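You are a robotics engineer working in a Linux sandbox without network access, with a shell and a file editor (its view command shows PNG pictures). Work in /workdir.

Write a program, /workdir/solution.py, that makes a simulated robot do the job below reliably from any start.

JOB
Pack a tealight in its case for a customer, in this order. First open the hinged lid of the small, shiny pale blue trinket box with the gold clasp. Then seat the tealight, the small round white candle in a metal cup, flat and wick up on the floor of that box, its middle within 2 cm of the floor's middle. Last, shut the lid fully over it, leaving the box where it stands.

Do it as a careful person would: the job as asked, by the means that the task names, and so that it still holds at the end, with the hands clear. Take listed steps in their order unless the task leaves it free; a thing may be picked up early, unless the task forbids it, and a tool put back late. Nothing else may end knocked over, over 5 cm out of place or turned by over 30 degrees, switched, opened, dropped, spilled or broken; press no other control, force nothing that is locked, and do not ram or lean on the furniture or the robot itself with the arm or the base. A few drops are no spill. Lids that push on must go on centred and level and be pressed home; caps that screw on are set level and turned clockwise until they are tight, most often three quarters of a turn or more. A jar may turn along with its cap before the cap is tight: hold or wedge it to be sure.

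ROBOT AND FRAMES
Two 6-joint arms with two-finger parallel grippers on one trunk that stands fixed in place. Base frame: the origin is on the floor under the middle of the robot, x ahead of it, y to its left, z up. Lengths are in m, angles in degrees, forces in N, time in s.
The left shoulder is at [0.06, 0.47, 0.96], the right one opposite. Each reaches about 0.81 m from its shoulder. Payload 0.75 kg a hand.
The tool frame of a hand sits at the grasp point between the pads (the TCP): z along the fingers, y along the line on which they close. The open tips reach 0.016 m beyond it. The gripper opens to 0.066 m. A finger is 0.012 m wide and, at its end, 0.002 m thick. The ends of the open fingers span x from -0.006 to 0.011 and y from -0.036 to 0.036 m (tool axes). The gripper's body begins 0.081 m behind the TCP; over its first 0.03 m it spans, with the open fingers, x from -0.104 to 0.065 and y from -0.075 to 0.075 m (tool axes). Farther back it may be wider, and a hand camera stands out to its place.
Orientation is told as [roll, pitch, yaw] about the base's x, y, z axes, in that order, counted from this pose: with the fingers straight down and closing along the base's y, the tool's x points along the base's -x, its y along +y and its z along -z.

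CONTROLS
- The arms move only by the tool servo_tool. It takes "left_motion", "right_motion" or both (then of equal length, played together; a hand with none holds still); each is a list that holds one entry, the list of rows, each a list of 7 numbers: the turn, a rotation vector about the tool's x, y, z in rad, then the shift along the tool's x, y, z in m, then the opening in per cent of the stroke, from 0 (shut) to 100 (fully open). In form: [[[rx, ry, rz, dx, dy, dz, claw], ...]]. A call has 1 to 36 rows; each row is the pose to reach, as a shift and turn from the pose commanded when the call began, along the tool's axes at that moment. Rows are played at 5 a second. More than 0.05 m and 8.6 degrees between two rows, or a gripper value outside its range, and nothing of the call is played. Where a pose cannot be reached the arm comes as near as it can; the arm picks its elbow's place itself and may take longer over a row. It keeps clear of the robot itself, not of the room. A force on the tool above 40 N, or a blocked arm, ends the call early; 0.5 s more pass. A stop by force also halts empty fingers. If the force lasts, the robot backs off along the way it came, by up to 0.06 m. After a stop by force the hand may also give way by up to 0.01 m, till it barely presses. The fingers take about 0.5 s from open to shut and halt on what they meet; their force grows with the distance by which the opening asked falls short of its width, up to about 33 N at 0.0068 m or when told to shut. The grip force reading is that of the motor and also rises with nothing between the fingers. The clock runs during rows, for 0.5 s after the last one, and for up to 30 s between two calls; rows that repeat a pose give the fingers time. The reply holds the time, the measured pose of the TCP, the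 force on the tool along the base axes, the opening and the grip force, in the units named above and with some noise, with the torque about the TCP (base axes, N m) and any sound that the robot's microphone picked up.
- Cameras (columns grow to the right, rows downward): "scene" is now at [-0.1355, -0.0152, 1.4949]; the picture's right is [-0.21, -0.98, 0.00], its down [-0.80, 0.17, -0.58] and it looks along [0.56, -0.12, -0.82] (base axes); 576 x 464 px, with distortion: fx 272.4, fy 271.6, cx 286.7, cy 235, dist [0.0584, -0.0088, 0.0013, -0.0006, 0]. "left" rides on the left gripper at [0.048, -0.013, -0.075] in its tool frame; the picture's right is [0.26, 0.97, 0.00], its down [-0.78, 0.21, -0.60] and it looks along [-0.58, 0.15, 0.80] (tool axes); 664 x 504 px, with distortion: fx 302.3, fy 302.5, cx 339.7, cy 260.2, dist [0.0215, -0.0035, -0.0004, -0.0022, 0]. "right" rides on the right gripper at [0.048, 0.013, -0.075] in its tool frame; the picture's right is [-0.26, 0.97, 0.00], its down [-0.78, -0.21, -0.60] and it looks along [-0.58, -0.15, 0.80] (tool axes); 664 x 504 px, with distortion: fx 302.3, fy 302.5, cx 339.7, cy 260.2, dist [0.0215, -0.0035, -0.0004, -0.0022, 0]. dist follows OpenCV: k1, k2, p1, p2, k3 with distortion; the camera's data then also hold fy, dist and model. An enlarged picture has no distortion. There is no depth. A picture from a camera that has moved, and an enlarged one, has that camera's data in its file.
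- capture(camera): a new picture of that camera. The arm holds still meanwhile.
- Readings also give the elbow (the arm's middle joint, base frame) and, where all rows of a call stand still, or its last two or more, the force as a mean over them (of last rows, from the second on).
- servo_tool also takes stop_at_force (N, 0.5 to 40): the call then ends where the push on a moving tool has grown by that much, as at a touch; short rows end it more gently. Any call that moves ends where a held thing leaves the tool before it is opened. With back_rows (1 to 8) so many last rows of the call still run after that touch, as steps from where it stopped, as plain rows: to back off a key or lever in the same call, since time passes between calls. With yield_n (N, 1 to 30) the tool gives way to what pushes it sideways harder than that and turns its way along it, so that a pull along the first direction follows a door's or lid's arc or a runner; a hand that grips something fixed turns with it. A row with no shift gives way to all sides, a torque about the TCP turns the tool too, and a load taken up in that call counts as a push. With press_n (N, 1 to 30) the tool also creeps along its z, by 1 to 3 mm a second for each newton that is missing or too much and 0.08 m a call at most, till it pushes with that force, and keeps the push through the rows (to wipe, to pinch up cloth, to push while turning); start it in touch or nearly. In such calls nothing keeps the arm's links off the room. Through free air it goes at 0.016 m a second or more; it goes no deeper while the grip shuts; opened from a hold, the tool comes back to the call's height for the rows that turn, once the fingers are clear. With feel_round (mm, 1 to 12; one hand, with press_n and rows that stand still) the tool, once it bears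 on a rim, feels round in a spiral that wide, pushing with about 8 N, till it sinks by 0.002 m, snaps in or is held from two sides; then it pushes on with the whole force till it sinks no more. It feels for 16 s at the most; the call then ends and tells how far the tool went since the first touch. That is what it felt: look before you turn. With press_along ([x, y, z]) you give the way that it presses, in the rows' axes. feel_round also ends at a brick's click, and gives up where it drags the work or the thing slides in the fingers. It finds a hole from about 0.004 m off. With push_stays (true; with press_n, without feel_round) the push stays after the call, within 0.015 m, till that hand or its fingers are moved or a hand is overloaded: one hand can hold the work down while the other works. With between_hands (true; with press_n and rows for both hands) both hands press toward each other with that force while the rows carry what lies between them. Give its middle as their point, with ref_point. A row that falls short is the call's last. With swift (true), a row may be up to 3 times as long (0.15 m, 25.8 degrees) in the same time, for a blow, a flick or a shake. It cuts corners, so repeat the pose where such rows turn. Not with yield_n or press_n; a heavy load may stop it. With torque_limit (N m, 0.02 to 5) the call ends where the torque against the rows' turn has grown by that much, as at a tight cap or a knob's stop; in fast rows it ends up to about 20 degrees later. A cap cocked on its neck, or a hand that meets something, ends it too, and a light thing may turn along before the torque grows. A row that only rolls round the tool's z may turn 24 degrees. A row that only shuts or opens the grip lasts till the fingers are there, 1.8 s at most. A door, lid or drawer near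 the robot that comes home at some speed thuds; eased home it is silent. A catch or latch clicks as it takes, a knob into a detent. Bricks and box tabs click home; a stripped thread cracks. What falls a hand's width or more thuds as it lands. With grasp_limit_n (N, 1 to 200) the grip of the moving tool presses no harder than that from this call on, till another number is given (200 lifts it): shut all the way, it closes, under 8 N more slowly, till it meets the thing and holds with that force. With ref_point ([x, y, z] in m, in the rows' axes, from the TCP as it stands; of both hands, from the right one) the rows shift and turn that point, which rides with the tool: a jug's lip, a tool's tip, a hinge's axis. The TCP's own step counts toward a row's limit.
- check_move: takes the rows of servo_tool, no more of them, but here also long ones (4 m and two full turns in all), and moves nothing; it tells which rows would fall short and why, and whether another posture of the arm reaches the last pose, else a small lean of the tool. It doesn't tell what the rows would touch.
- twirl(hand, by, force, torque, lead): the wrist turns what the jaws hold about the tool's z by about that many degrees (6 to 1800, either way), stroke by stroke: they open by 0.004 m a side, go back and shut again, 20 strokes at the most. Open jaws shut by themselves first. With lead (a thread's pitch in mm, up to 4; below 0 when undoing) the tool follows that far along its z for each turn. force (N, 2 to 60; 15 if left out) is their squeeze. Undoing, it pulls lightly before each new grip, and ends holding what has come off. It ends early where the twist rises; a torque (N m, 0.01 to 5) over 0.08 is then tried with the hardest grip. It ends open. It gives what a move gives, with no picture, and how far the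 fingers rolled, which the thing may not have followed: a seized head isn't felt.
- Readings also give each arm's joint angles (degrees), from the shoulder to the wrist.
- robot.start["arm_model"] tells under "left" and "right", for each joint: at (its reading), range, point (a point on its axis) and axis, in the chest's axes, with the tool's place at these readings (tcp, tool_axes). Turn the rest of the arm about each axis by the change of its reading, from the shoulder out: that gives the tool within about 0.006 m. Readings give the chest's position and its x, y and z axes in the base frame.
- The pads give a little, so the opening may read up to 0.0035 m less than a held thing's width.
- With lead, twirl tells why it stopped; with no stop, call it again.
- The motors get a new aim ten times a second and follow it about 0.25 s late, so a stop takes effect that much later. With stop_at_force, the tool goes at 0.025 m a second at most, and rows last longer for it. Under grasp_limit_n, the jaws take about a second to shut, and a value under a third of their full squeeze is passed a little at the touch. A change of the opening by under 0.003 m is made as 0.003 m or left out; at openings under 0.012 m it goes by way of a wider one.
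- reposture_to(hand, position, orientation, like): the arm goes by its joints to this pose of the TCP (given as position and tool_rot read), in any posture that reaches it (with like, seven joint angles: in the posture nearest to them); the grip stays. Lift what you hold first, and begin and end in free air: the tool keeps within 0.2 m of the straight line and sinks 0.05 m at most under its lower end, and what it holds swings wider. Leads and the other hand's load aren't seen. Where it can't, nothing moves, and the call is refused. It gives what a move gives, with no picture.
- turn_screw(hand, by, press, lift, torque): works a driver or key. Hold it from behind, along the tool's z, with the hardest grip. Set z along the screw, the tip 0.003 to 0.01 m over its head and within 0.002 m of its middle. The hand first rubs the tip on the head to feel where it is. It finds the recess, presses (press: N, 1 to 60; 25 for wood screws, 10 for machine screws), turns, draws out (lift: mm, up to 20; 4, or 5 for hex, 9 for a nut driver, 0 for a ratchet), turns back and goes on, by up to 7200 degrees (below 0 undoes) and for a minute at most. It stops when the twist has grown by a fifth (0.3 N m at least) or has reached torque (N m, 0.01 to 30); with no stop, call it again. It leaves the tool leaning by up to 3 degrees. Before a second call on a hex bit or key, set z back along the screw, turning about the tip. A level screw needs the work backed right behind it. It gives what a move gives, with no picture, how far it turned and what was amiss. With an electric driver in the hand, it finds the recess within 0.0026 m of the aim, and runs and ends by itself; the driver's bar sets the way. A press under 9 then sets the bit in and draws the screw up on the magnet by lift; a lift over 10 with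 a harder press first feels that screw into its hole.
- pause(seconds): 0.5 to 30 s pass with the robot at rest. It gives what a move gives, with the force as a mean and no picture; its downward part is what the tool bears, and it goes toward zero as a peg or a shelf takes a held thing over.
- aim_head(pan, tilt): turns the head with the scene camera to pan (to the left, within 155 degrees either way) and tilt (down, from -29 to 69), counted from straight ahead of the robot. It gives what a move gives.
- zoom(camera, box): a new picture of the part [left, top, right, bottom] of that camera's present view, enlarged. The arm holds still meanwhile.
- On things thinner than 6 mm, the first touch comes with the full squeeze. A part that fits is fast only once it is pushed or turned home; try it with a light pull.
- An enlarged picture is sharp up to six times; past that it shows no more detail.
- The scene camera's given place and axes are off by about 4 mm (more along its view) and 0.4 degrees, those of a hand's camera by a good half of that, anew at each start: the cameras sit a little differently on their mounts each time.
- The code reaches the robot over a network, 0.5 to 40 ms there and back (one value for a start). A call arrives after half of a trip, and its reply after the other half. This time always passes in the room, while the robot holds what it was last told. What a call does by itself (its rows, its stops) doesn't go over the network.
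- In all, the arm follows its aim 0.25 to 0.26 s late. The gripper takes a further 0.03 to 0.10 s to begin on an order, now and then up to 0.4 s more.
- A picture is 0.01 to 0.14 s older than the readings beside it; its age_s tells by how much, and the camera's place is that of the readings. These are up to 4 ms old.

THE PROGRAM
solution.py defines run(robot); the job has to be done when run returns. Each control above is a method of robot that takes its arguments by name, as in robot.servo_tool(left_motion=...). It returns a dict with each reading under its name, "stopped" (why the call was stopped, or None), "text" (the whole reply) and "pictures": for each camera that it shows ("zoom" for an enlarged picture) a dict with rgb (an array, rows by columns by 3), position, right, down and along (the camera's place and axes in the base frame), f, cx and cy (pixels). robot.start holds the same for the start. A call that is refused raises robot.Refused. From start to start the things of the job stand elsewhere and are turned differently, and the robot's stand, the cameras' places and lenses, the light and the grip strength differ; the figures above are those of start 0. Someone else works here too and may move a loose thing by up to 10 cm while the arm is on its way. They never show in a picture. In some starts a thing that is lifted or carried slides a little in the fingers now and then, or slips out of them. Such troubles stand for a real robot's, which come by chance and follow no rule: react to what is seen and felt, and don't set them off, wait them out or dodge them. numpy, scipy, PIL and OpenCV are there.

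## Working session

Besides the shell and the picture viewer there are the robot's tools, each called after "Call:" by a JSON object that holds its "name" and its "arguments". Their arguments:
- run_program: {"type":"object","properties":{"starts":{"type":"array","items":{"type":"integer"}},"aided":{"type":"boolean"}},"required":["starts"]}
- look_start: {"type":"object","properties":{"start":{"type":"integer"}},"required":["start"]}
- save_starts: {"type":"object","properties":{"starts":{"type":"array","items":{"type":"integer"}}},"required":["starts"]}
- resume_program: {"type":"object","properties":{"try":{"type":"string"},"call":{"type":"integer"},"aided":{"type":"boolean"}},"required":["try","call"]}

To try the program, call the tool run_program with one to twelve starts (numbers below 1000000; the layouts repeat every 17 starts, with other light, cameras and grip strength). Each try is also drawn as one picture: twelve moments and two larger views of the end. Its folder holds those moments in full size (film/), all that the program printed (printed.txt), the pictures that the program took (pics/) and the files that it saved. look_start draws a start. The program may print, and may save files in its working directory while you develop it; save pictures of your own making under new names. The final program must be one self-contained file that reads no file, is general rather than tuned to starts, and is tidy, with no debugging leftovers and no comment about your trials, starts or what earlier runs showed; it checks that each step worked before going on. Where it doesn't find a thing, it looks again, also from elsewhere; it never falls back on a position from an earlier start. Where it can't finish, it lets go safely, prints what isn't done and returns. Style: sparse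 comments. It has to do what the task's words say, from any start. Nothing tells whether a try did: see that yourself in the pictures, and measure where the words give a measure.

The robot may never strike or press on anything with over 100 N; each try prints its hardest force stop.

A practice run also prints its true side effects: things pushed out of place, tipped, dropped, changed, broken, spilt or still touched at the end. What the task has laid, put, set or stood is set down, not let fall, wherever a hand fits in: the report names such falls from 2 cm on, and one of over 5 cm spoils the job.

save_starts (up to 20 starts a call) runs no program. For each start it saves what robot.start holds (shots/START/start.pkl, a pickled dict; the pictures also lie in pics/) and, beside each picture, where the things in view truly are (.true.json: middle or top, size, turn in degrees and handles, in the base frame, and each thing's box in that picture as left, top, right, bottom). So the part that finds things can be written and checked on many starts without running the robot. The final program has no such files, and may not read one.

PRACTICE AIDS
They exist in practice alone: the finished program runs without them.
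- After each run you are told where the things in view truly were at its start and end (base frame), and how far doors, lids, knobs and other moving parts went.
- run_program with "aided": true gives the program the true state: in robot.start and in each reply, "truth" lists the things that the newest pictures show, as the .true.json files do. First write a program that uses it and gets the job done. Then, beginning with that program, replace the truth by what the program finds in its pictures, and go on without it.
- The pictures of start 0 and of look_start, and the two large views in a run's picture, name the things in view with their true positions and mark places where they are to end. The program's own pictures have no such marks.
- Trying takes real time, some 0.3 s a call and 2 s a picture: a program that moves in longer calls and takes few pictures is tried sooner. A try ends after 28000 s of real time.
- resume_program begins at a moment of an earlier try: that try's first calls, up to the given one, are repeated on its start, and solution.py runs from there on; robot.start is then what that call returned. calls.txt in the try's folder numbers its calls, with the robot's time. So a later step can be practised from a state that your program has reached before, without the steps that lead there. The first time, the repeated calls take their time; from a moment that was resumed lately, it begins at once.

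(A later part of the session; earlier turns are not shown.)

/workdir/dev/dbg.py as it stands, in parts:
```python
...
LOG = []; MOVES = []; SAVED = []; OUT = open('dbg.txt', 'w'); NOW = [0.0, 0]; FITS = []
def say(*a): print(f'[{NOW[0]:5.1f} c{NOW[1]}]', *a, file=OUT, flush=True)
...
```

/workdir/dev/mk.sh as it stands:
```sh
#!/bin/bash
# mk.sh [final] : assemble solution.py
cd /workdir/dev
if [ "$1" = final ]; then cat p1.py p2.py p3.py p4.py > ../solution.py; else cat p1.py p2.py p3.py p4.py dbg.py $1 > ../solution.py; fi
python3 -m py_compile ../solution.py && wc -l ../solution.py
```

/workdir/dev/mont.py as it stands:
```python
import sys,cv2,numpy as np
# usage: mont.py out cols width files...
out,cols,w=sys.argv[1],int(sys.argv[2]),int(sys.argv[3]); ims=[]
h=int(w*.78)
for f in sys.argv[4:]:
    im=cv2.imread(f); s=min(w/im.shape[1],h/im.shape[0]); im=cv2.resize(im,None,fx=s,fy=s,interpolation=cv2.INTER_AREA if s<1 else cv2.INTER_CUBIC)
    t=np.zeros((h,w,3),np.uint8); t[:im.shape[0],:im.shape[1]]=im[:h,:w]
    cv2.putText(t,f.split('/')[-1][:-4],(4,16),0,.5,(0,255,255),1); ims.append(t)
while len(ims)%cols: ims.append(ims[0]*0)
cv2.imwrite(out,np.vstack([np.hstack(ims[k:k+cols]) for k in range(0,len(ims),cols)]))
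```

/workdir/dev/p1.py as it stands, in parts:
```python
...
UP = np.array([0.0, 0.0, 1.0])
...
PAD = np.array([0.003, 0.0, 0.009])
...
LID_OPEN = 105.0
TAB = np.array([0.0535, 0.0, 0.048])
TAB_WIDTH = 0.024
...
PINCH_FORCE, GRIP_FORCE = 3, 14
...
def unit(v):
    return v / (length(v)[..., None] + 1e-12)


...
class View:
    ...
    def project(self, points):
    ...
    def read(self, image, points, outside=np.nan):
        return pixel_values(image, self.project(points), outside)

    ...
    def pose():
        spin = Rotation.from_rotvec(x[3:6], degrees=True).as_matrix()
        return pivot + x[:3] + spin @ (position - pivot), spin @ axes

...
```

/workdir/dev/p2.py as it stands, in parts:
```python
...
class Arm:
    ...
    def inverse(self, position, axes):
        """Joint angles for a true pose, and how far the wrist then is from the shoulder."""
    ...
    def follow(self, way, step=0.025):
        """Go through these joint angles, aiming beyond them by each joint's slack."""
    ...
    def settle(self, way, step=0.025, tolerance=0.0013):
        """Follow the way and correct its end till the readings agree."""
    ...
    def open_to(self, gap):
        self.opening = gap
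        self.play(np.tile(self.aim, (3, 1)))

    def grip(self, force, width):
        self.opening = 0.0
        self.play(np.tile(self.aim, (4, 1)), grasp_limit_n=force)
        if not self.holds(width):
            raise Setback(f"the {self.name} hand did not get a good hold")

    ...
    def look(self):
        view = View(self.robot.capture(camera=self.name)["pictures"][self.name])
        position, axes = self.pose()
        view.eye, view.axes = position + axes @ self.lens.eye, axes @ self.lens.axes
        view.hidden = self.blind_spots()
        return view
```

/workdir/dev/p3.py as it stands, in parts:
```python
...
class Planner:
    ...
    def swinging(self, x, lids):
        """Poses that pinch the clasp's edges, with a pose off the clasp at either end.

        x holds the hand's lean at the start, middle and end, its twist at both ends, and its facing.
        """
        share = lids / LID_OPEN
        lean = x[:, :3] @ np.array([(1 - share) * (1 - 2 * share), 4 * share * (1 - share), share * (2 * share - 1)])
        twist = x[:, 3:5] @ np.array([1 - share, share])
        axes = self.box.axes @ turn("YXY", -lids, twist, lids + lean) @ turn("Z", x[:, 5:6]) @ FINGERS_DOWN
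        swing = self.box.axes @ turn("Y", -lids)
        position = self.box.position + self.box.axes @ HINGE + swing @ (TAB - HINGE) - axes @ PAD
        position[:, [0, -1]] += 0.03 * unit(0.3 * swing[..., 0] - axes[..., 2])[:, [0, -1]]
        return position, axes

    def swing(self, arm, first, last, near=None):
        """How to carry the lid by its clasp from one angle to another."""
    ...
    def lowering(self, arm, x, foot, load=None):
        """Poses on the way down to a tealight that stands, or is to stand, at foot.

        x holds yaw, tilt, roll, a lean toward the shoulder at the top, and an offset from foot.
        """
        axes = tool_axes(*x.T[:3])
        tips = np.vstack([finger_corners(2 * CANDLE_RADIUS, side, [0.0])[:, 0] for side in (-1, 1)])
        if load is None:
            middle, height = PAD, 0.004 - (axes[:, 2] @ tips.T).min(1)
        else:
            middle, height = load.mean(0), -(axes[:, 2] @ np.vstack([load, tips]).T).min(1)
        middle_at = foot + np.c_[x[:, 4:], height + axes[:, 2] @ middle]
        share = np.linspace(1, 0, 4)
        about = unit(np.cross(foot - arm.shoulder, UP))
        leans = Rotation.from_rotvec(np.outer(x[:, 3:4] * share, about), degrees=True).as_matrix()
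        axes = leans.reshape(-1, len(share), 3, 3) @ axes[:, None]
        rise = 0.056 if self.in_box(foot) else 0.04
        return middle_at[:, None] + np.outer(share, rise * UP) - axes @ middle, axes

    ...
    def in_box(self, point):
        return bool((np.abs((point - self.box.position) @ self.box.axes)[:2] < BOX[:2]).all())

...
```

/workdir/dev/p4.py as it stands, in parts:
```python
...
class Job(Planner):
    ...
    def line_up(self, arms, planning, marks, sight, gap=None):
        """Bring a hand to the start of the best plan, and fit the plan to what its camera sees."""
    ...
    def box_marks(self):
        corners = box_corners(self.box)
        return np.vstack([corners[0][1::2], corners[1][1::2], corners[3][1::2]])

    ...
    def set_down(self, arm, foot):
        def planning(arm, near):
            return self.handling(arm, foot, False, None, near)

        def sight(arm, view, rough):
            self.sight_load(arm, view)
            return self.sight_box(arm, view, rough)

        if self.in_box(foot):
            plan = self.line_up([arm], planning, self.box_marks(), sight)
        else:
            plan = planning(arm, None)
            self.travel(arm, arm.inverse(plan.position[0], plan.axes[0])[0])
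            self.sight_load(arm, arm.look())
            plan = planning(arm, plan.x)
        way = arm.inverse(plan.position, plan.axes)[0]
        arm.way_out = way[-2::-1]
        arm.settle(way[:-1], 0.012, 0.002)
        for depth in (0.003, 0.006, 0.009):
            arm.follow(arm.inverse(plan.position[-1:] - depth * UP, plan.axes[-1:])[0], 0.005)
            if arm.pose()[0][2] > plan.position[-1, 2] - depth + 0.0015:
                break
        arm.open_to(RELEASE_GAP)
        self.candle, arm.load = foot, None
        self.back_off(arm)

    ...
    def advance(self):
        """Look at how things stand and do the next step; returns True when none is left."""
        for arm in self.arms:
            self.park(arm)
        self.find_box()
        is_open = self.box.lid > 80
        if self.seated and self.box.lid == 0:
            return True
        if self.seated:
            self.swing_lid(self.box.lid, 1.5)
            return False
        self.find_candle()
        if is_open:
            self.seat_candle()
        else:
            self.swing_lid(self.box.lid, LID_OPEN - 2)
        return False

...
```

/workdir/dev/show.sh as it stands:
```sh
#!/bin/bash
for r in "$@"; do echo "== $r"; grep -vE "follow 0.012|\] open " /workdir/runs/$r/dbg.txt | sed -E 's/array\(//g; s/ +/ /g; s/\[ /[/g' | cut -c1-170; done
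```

```bash
cd /workdir/dev; cat > arc.py <<'E'
TRIES = 3
def swing_lid(self, first, last):
    plan = self.line_up(self.arms, lambda arm, near: self.swing(arm, first, last, near), self.box_marks(), self.sight_box, 0.046)
    arm = plan.arm
    way = arm.inverse(plan.position, plan.axes)[0]
    arm.settle(way[:2], 0.012)
    arm.grip(PINCH_FORCE, TAB_WIDTH)
    for a, b in ((1, 2), (2, 10), (10, 15), (15, 19), (19, 22), (22, 25), (25, 29), (29, 35)):
        arm.follow(way[a:b], 0.012)
        v = arm.look(); p, R = arm.pose()
        o = LOG[-1][2]; lid = [t.get('now') for t in o.get('truth', []) if t['name'] == 'blue trinket box lid']
        cmd = first + (last - first) * np.sin((b - 2) / 33 * np.pi / 2) ** 2
        say('arc', round(cmd, 1), lid, [t['centre'] for t in o.get('truth', []) if t['name'] in('blue trinket box', 'trinket blue top')], [t['pivot'] for t in o.get('truth', []) if t['name'] == 'blue trinket box lid'], arm.gap)
        im = v.rgb[..., ::-1].copy()
        for y in (-.012, .012): cv2.circle(im, tuple(np.round(v.project(p + R @ (PAD + [0, y, 0]))).astype(int).tolist()), 2, (0, 0, 255), -1)
        c = np.round(v.project(p + R @ PAD)).astype(int)
        cv2.imwrite(f'a{NOW[1]:03d}_{cmd:.0f}.jpg', cv2.resize((255*(im[c[1]-80:c[1]+80, c[0]-100:c[0]+100]/255.)**.6).astype('u1'), None, fx=2, fy=2, interpolation=cv2.INTER_CUBIC))
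    self.box = self.box._replace(lid=LID_OPEN if last > first else 0.0)
    arm.open_to(0.042)
    arm.follow(way[-1:], 0.015)
    self.seated = True
Job.swing_lid = swing_lid
E
bash mk.sh arc.py
```

```text
1197 ../solution.py
```

Call:
{"name": "run_program", "arguments": {"starts": [11], "aided": true}}

```text
start 11: the program ran to its end; ended at 93 s after 67 calls; force stops 0; side effects: none; picture: runs/011_start11/film.png
truly, at the start (base frame, m): blue trinket box lid middle [0.384, 0.009, 0.971], turned to -0.0 degrees (shut 0.0, open 105.0); tealight middle [0.332, 0.195, 0.928], turned -13.0 degrees; blue trinket box middle [0.384, 0.009, 0.942], turned 173.0 degrees; purple gift box lid middle [0.599, 0.202, 1.036], turned to 0.1 degrees (shut 0.0, open 115.0); gift box middle [0.605, 0.202, 0.977], turned -90.0 degrees; sponge middle [0.57, -0.3, 0.936]; water jug middle [0.65, -0.56, 1.005], turned 110.0 degrees; spray bottle trigger middle [0.693, -0.33, 1.145], turned to -0.0 degrees (shut 0.0, open 20.0); orange-handled panda mug middle [0.617, 0.377, 0.96], turned -90.0 degrees
truly, at the end (base frame, m): blue trinket box lid middle [0.387, 0.004, 0.971], turned to -0.0 degrees (shut 0.0, open 105.0); tealight middle [0.332, 0.195, 0.928], turned -13.0 degrees; sponge middle [0.57, -0.3, 0.936]; orange-handled panda mug middle [0.617, 0.377, 0.96], turned -90.0 degrees; water jug middle [0.65, -0.56, 1.005], turned 110.0 degrees; artificial tulip middle [0.586, 0.766, 0.935], turned -90.0 degrees; spray bottle trigger middle [0.693, -0.33, 1.145], turned to -0.0 degrees (shut 0.0, open 20.0); purple gift box lid middle [0.599, 0.202, 1.036], turned to 0.1 degrees (shut 0.0, open 115.0)
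truly, parts that move: blue trinket box lid turns from 0 (shut) to 105 (open) degrees: -0 at the start, -0 to 105 on the way, -0 at the end; purple gift box lid turns from 0 (shut) to 115 (open) degrees: 0.1 at the start, 0.1 to 0.1 on the way, 0.1 at the end; spray bottle trigger turns from 0 (shut) to 20 (open) degrees: -0 at the start, -0 to -0 on the way, -0 at the end
The tealight is packed and the lid is shut.
```

```bash
cd /workdir/runs/011_start11; ../../dev/show.sh 011_start11; python3 ../../dev/mont.py /tmp/m.png 4 400 a*.jpg
```

```text
== 011_start11
[3.7 c6] box_near 0.71/199 lid 0.0 ([390.5, 7.1, 920. ]), -97.6)
[3.7 c7] box_near 0.79/201 lid 0.1 ([390.4, 7. , 920. ]), 82.6)
[3.7 c9] candle_in True 0.92/60 wick 0.70 [340.1 195.1 920. ]
[14.6 c12] sight_box 1 0.90/110 lid 0.0 10.7 l shift [7.9 -2.8 6.6] lean [-3.3 -0. 0.3] roll -2.5
[21.3 c15] sight_box 0 0.87/77 lid 0.0 1.0 l shift [7.1 -2.8 6.1] lean [-3.2 -0. 0.3] roll -2.4
[21.3 c15] PLAN left 2 [32. 38.9 46.2 0.4 0.6 180. ] stretch 0.572
[27.1 c18] grip left 0.0241 3.9
[28.1 c20] arc 0.0 [0.0] [[0.385, 0.009, 0.942]] [[0.379, -0.035, 0.965]] 0.0241
[30.5 c22] arc 14.2 [15.5] [[0.385, 0.009, 0.942]] [[0.38, -0.035, 0.965]] 0.0241
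[32.3 c24] arc 34.7 [35.2] [[0.386, 0.009, 0.942]] [[0.381, -0.036, 0.965]] 0.0238
[33.9 c26] arc 54.0 [54.1] [[0.386, 0.009, 0.942]] [[0.381, -0.036, 0.965]] 0.0241
[35.3 c28] arc 68.3 [68.4] [[0.386, 0.009, 0.942]] [[0.381, -0.036, 0.965]] 0.0238
[36.7 c30] arc 81.4 [80.2] [[0.386, 0.009, 0.942]] [[0.381, -0.036, 0.965]] 0.0241
[38.3 c32] arc 94.8 [94.7] [[0.386, 0.009, 0.942]] [[0.381, -0.036, 0.965]] 0.0238
[40.3 c34] arc 103.0 [101.1] [[0.385, 0.007, 0.942]] [[0.38, -0.037, 0.965]] 0.0238
[49.0 c39] box_near 0.68/214 lid 100.7 ([392.3, 5.8, 920. ]), 82.2)
[60.6 c42] sight_box 1 0.79/132 lid 100.7 3.2 l shift [7.4 -1.5 9.1] lean [-2.4 1. -0.4] roll -1.4
[66.3 c44] sight_box 0 0.78/70 lid 100.9 1.9 l shift [6.5 -2.5 10.6] lean [-2.7 0.8 -0.5] roll -1.8
[66.3 c44] PLAN left 2 [31.8 39. 45. -0.1 0.6 180. ] stretch 0.571
[71.3 c46] grip left 0.0238 3.7
[72.2 c48] arc 100.7 [105.0] [[0.385, 0.006, 0.942]] [[0.38, -0.038, 0.965]] 0.0238
[74.6 c50] arc 87.0 [91.6] [[0.385, 0.005, 0.942]] [[0.38, -0.039, 0.965]] 0.0238
[76.4 c52] arc 67.3 [71.1] [[0.385, 0.005, 0.942]] [[0.38, -0.039, 0.965]] 0.0238
[78.0 c54] arc 48.7 [51.8] [[0.386, 0.005, 0.942]] [[0.381, -0.039, 0.965]] 0.0241
[79.4 c56] arc 34.9 [35.9] [[0.387, 0.004, 0.942]] [[0.381, -0.04, 0.965]] 0.0241
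[80.8 c58] arc 22.3 [22.0] [[0.387, 0.004, 0.942]] [[0.381, -0.04, 0.965]] 0.0241
[82.5 c60] arc 9.4 [10.6] [[0.387, 0.004, 0.942]] [[0.381, -0.04, 0.965]] 0.0238
[84.4 c62] arc 1.5 [2.5] [[0.387, 0.004, 0.942]] [[0.381, -0.041, 0.965]] 0.0238
[85.8 c63] !! servo_tool None ['heard: thud']
[93.0 c67] box_near 0.78/201 lid 0.0 ([393.2, 1.7, 920. ]), 82.1)
[93.0 c67] end
```

View /tmp/m.png

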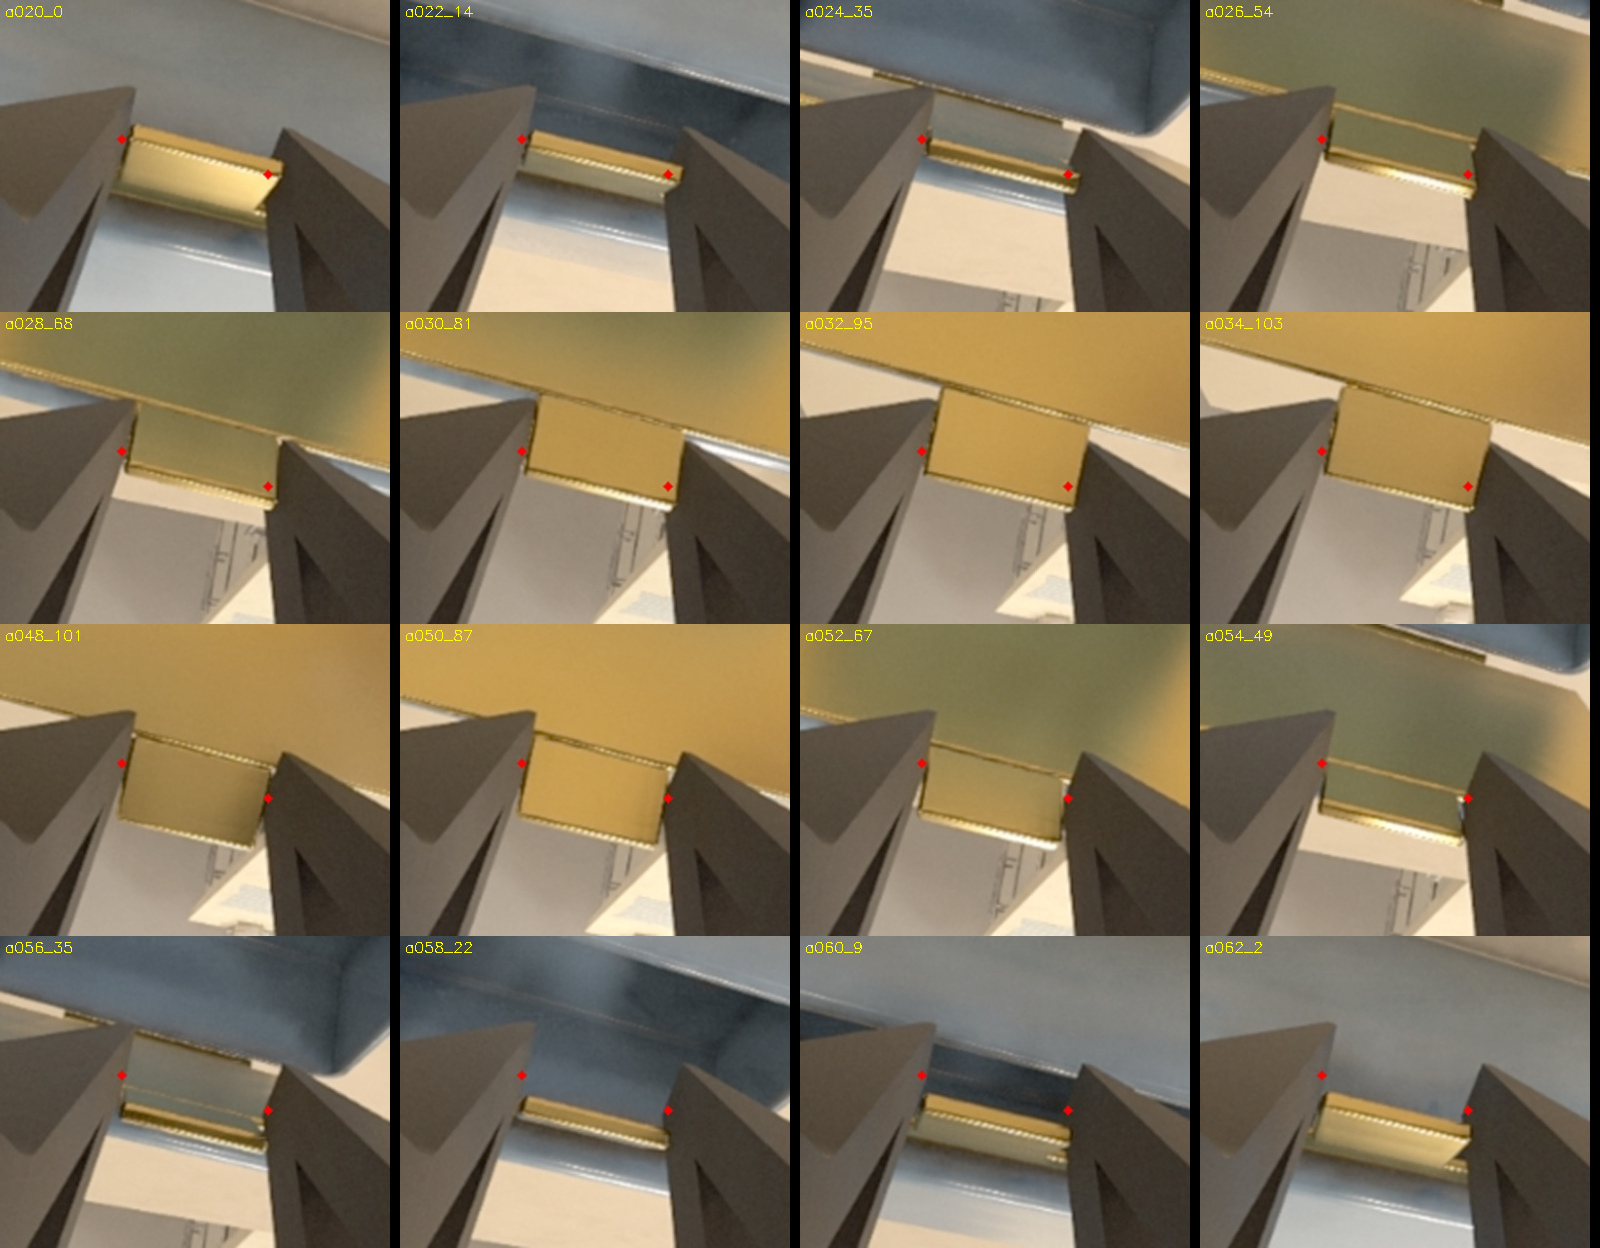

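```bash
cd /workdir/dev; python3 - <<'E'
s=open('p1.py').read()
s=s.replace("TAB = np.array([0.0535,","TAB = np.array([0.055,")
open('p1.py','w').write(s)
s=open('p3.py').read()
s=s.replace("position[:, [0, -1]] += 0.03 * unit(0.3 * swing[..., 0] - axes[..., 2])[:, [0, -1]]","away = unit((0.3 + 4 * share[:, None]) * swing[..., 0] - axes[..., 2])\n        position[:, [0, -1]] += 0.025 * away[:, [0, -1]]")
open('p3.py','w').write(s)
s=open('p4.py').read()
s=s.replace("self.swing_lid(self.box.lid, 1.5)","self.swing_lid(self.box.lid, -0.5)")
s=s.replace('''        for depth in (0.003, 0.006, 0.009):
            arm.follow(arm.inverse(plan.position[-1:] - depth * UP, plan.axes[-1:])[0], 0.005)
            if arm.pose()[0][2] > plan.position[-1, 2] - depth + 0.0015:
                break
''','''        for height in np.arange(-0.002 if self.in_box(foot) else 0.008, -0.015, -0.003):
            arm.follow(arm.inverse(plan.position[-1:] + height * UP, plan.axes[-1:])[0], 0.005)
            if arm.pose()[0][2] > plan.position[-1, 2] + height + 0.0025:
                break
''').replace("        arm.settle(way[:-1], 0.012, 0.002)\n","        arm.settle(way[:-1], 0.012, 0.002)\n")
open('p4.py','w').write(s)
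s=open('p3.py').read()
s=s.replace("rise = 0.056 if self.in_box(foot) else 0.04","rise = 0.056 if self.in_box(foot) else 0.045")
open('p3.py','w').write(s)
E
bash mk.sh arc.py
```

```text
1198 ../solution.py
```

Call:
{"name": "run_program", "arguments": {"starts": [5], "aided": true}}

```text
start 5: the program ran to its end; ended at 95 s after 70 calls; force stops 0; side effects: none; picture: runs/012_start5/film.png
truly, at the start (base frame, m): blue trinket box lid middle [0.424, 0.008, 0.971], turned to -0.0 degrees (shut 0.0, open 105.0); tealight middle [0.413, 0.219, 0.928], turned 55.0 degrees; blue trinket box middle [0.424, 0.008, 0.942], turned 142.0 degrees; purple gift box lid middle [0.582, 0.12, 1.036], turned to 0.1 degrees (shut 0.0, open 115.0); gift box middle [0.588, 0.12, 0.977], turned -90.0 degrees; sponge middle [0.62, -0.35, 0.936]; orange-handled panda mug middle [0.6, 0.295, 0.96], turned -90.0 degrees
truly, at the end (base frame, m): blue trinket box lid middle [0.421, 0.0, 0.971], turned to -0.0 degrees (shut 0.0, open 105.0); tealight middle [0.413, 0.219, 0.928], turned 55.0 degrees; orange-handled panda mug middle [0.6, 0.295, 0.96], turned -90.0 degrees; sponge middle [0.62, -0.35, 0.936]; artificial tulip middle [0.636, 0.716, 0.935], turned -90.0 degrees
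truly, parts that move: blue trinket box lid turns from 0 (shut) to 105 (open) degrees: -0 at the start, -0 to 105 on the way, -0 at the end; purple gift box lid turns from 0 (shut) to 115 (open) degrees: 0.1 at the start, 0.1 to 0.1 on the way, 0.1 at the end
The tealight is packed and the lid is shut.
```

```bash
cd /workdir/runs/012_start5; ../../dev/show.sh 012_start5; python3 ../../dev/mont.py /tmp/m.png 4 340 a*.jpg
```

```text
== 012_start5
[3.8 c6] box_near 0.86/183 lid 0.0 ([421.4, 15.8, 920. ]), -127.7)
[3.8 c7] box_near 0.88/184 lid -0.8 ([421.9, 15.6, 920. ]), 52.3)
[3.8 c9] candle_in True 0.95/60 wick 0.73 [411.1 227.1 920. ]
[17.4 c13] sight_box 1 0.93/101 lid 0.0 9.1 r shift [-3.6 7.4 4. ] lean [1.5 -0.2 0.4] roll 4.4
[23.2 c15] sight_box 0 0.89/63 lid 0.0 1.6 r shift [-3.2 8.8 3.6] lean [1.5 -0.2 0.4] roll 4.3
[23.2 c15] PLAN right 27 [-30.6 -34.1 -39.6 0. -0.9 0. ] stretch 0.589
[31.4 c20] grip right 0.0212 2.4
[32.3 c22] arc 0.0 [2.8] [[0.42, 0.002, 0.942]] [[0.393, -0.033, 0.965]] 0.0216
[34.7 c24] arc 14.2 [13.8] [[0.42, 0.002, 0.942]] [[0.393, -0.033, 0.965]] 0.0216
[36.5 c26] arc 34.7 [29.8] [[0.417, -0.003, 0.942]] [[0.389, -0.038, 0.965]] 0.0216
[38.2 c28] arc 54.0 [50.0] [[0.415, -0.005, 0.942]] [[0.388, -0.04, 0.965]] 0.0216
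[39.8 c30] arc 68.3 [66.1] [[0.415, -0.005, 0.942]] [[0.388, -0.04, 0.965]] 0.0216
[41.1 c32] arc 81.4 [80.5] [[0.415, -0.005, 0.942]] [[0.388, -0.04, 0.965]] 0.0216
[42.7 c34] arc 94.8 [94.6] [[0.415, -0.005, 0.942]] [[0.388, -0.04, 0.965]] 0.0212
[44.7 c36] arc 103.0 [103.2] [[0.415, -0.005, 0.942]] [[0.388, -0.04, 0.965]] 0.0212
[53.4 c41] box_near 0.59/199 lid 105.4 ([412.4, 3.4, 920. ]), 51.9)
[63.0 c45] sight_box 1 0.50/110 lid 105.1 4.4 r shift [-6.9 6.5 3.7] lean [1. -0.4 0.3] roll 4.8
[68.8 c47] sight_box 0 0.58/94 lid 105.1 0.9 r shift [-6.2 6.8 4.3] lean [1. -0.4 0.3] roll 4.7
[68.8 c47] PLAN right 21 [-26.8 -34.7 -43.5 2.5 0.6 0. ] stretch 0.592
[73.6 c49] grip right 0.0238 3.1
[74.5 c51] arc 105.0 [103.4] [[0.414, -0.005, 0.943]] [[0.387, -0.04, 0.965]] 0.0238
[76.9 c53] arc 90.4 [87.8] [[0.414, -0.005, 0.942]] [[0.387, -0.04, 0.965]] 0.0241
[78.7 c55] arc 69.5 [65.3] [[0.416, -0.004, 0.942]] [[0.389, -0.04, 0.965]] 0.0241
[80.2 c57] arc 49.7 [44.2] [[0.417, -0.004, 0.942]] [[0.39, -0.039, 0.965]] 0.0241
[81.6 c59] arc 35.0 [28.6] [[0.418, -0.002, 0.942]] [[0.391, -0.037, 0.965]] 0.0241
[83.0 c61] arc 21.7 [15.4] [[0.42, 0.0, 0.942]] [[0.393, -0.036, 0.965]] 0.0241
[84.5 c62] !! servo_tool None ['heard: thud']
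[84.5 c63] arc 7.9 [0.3] [[0.42, 0.0, 0.942]] [[0.393, -0.035, 0.965]] 0.0238
[86.5 c65] arc -0.5 [-0.0] [[0.421, 0.001, 0.942]] [[0.394, -0.034, 0.965]] 0.0241
[95.0 c70] box_near 0.84/184 lid -0.7 ([418.4, 7.4, 920. ]), 51.8)
[95.0 c70] end
```

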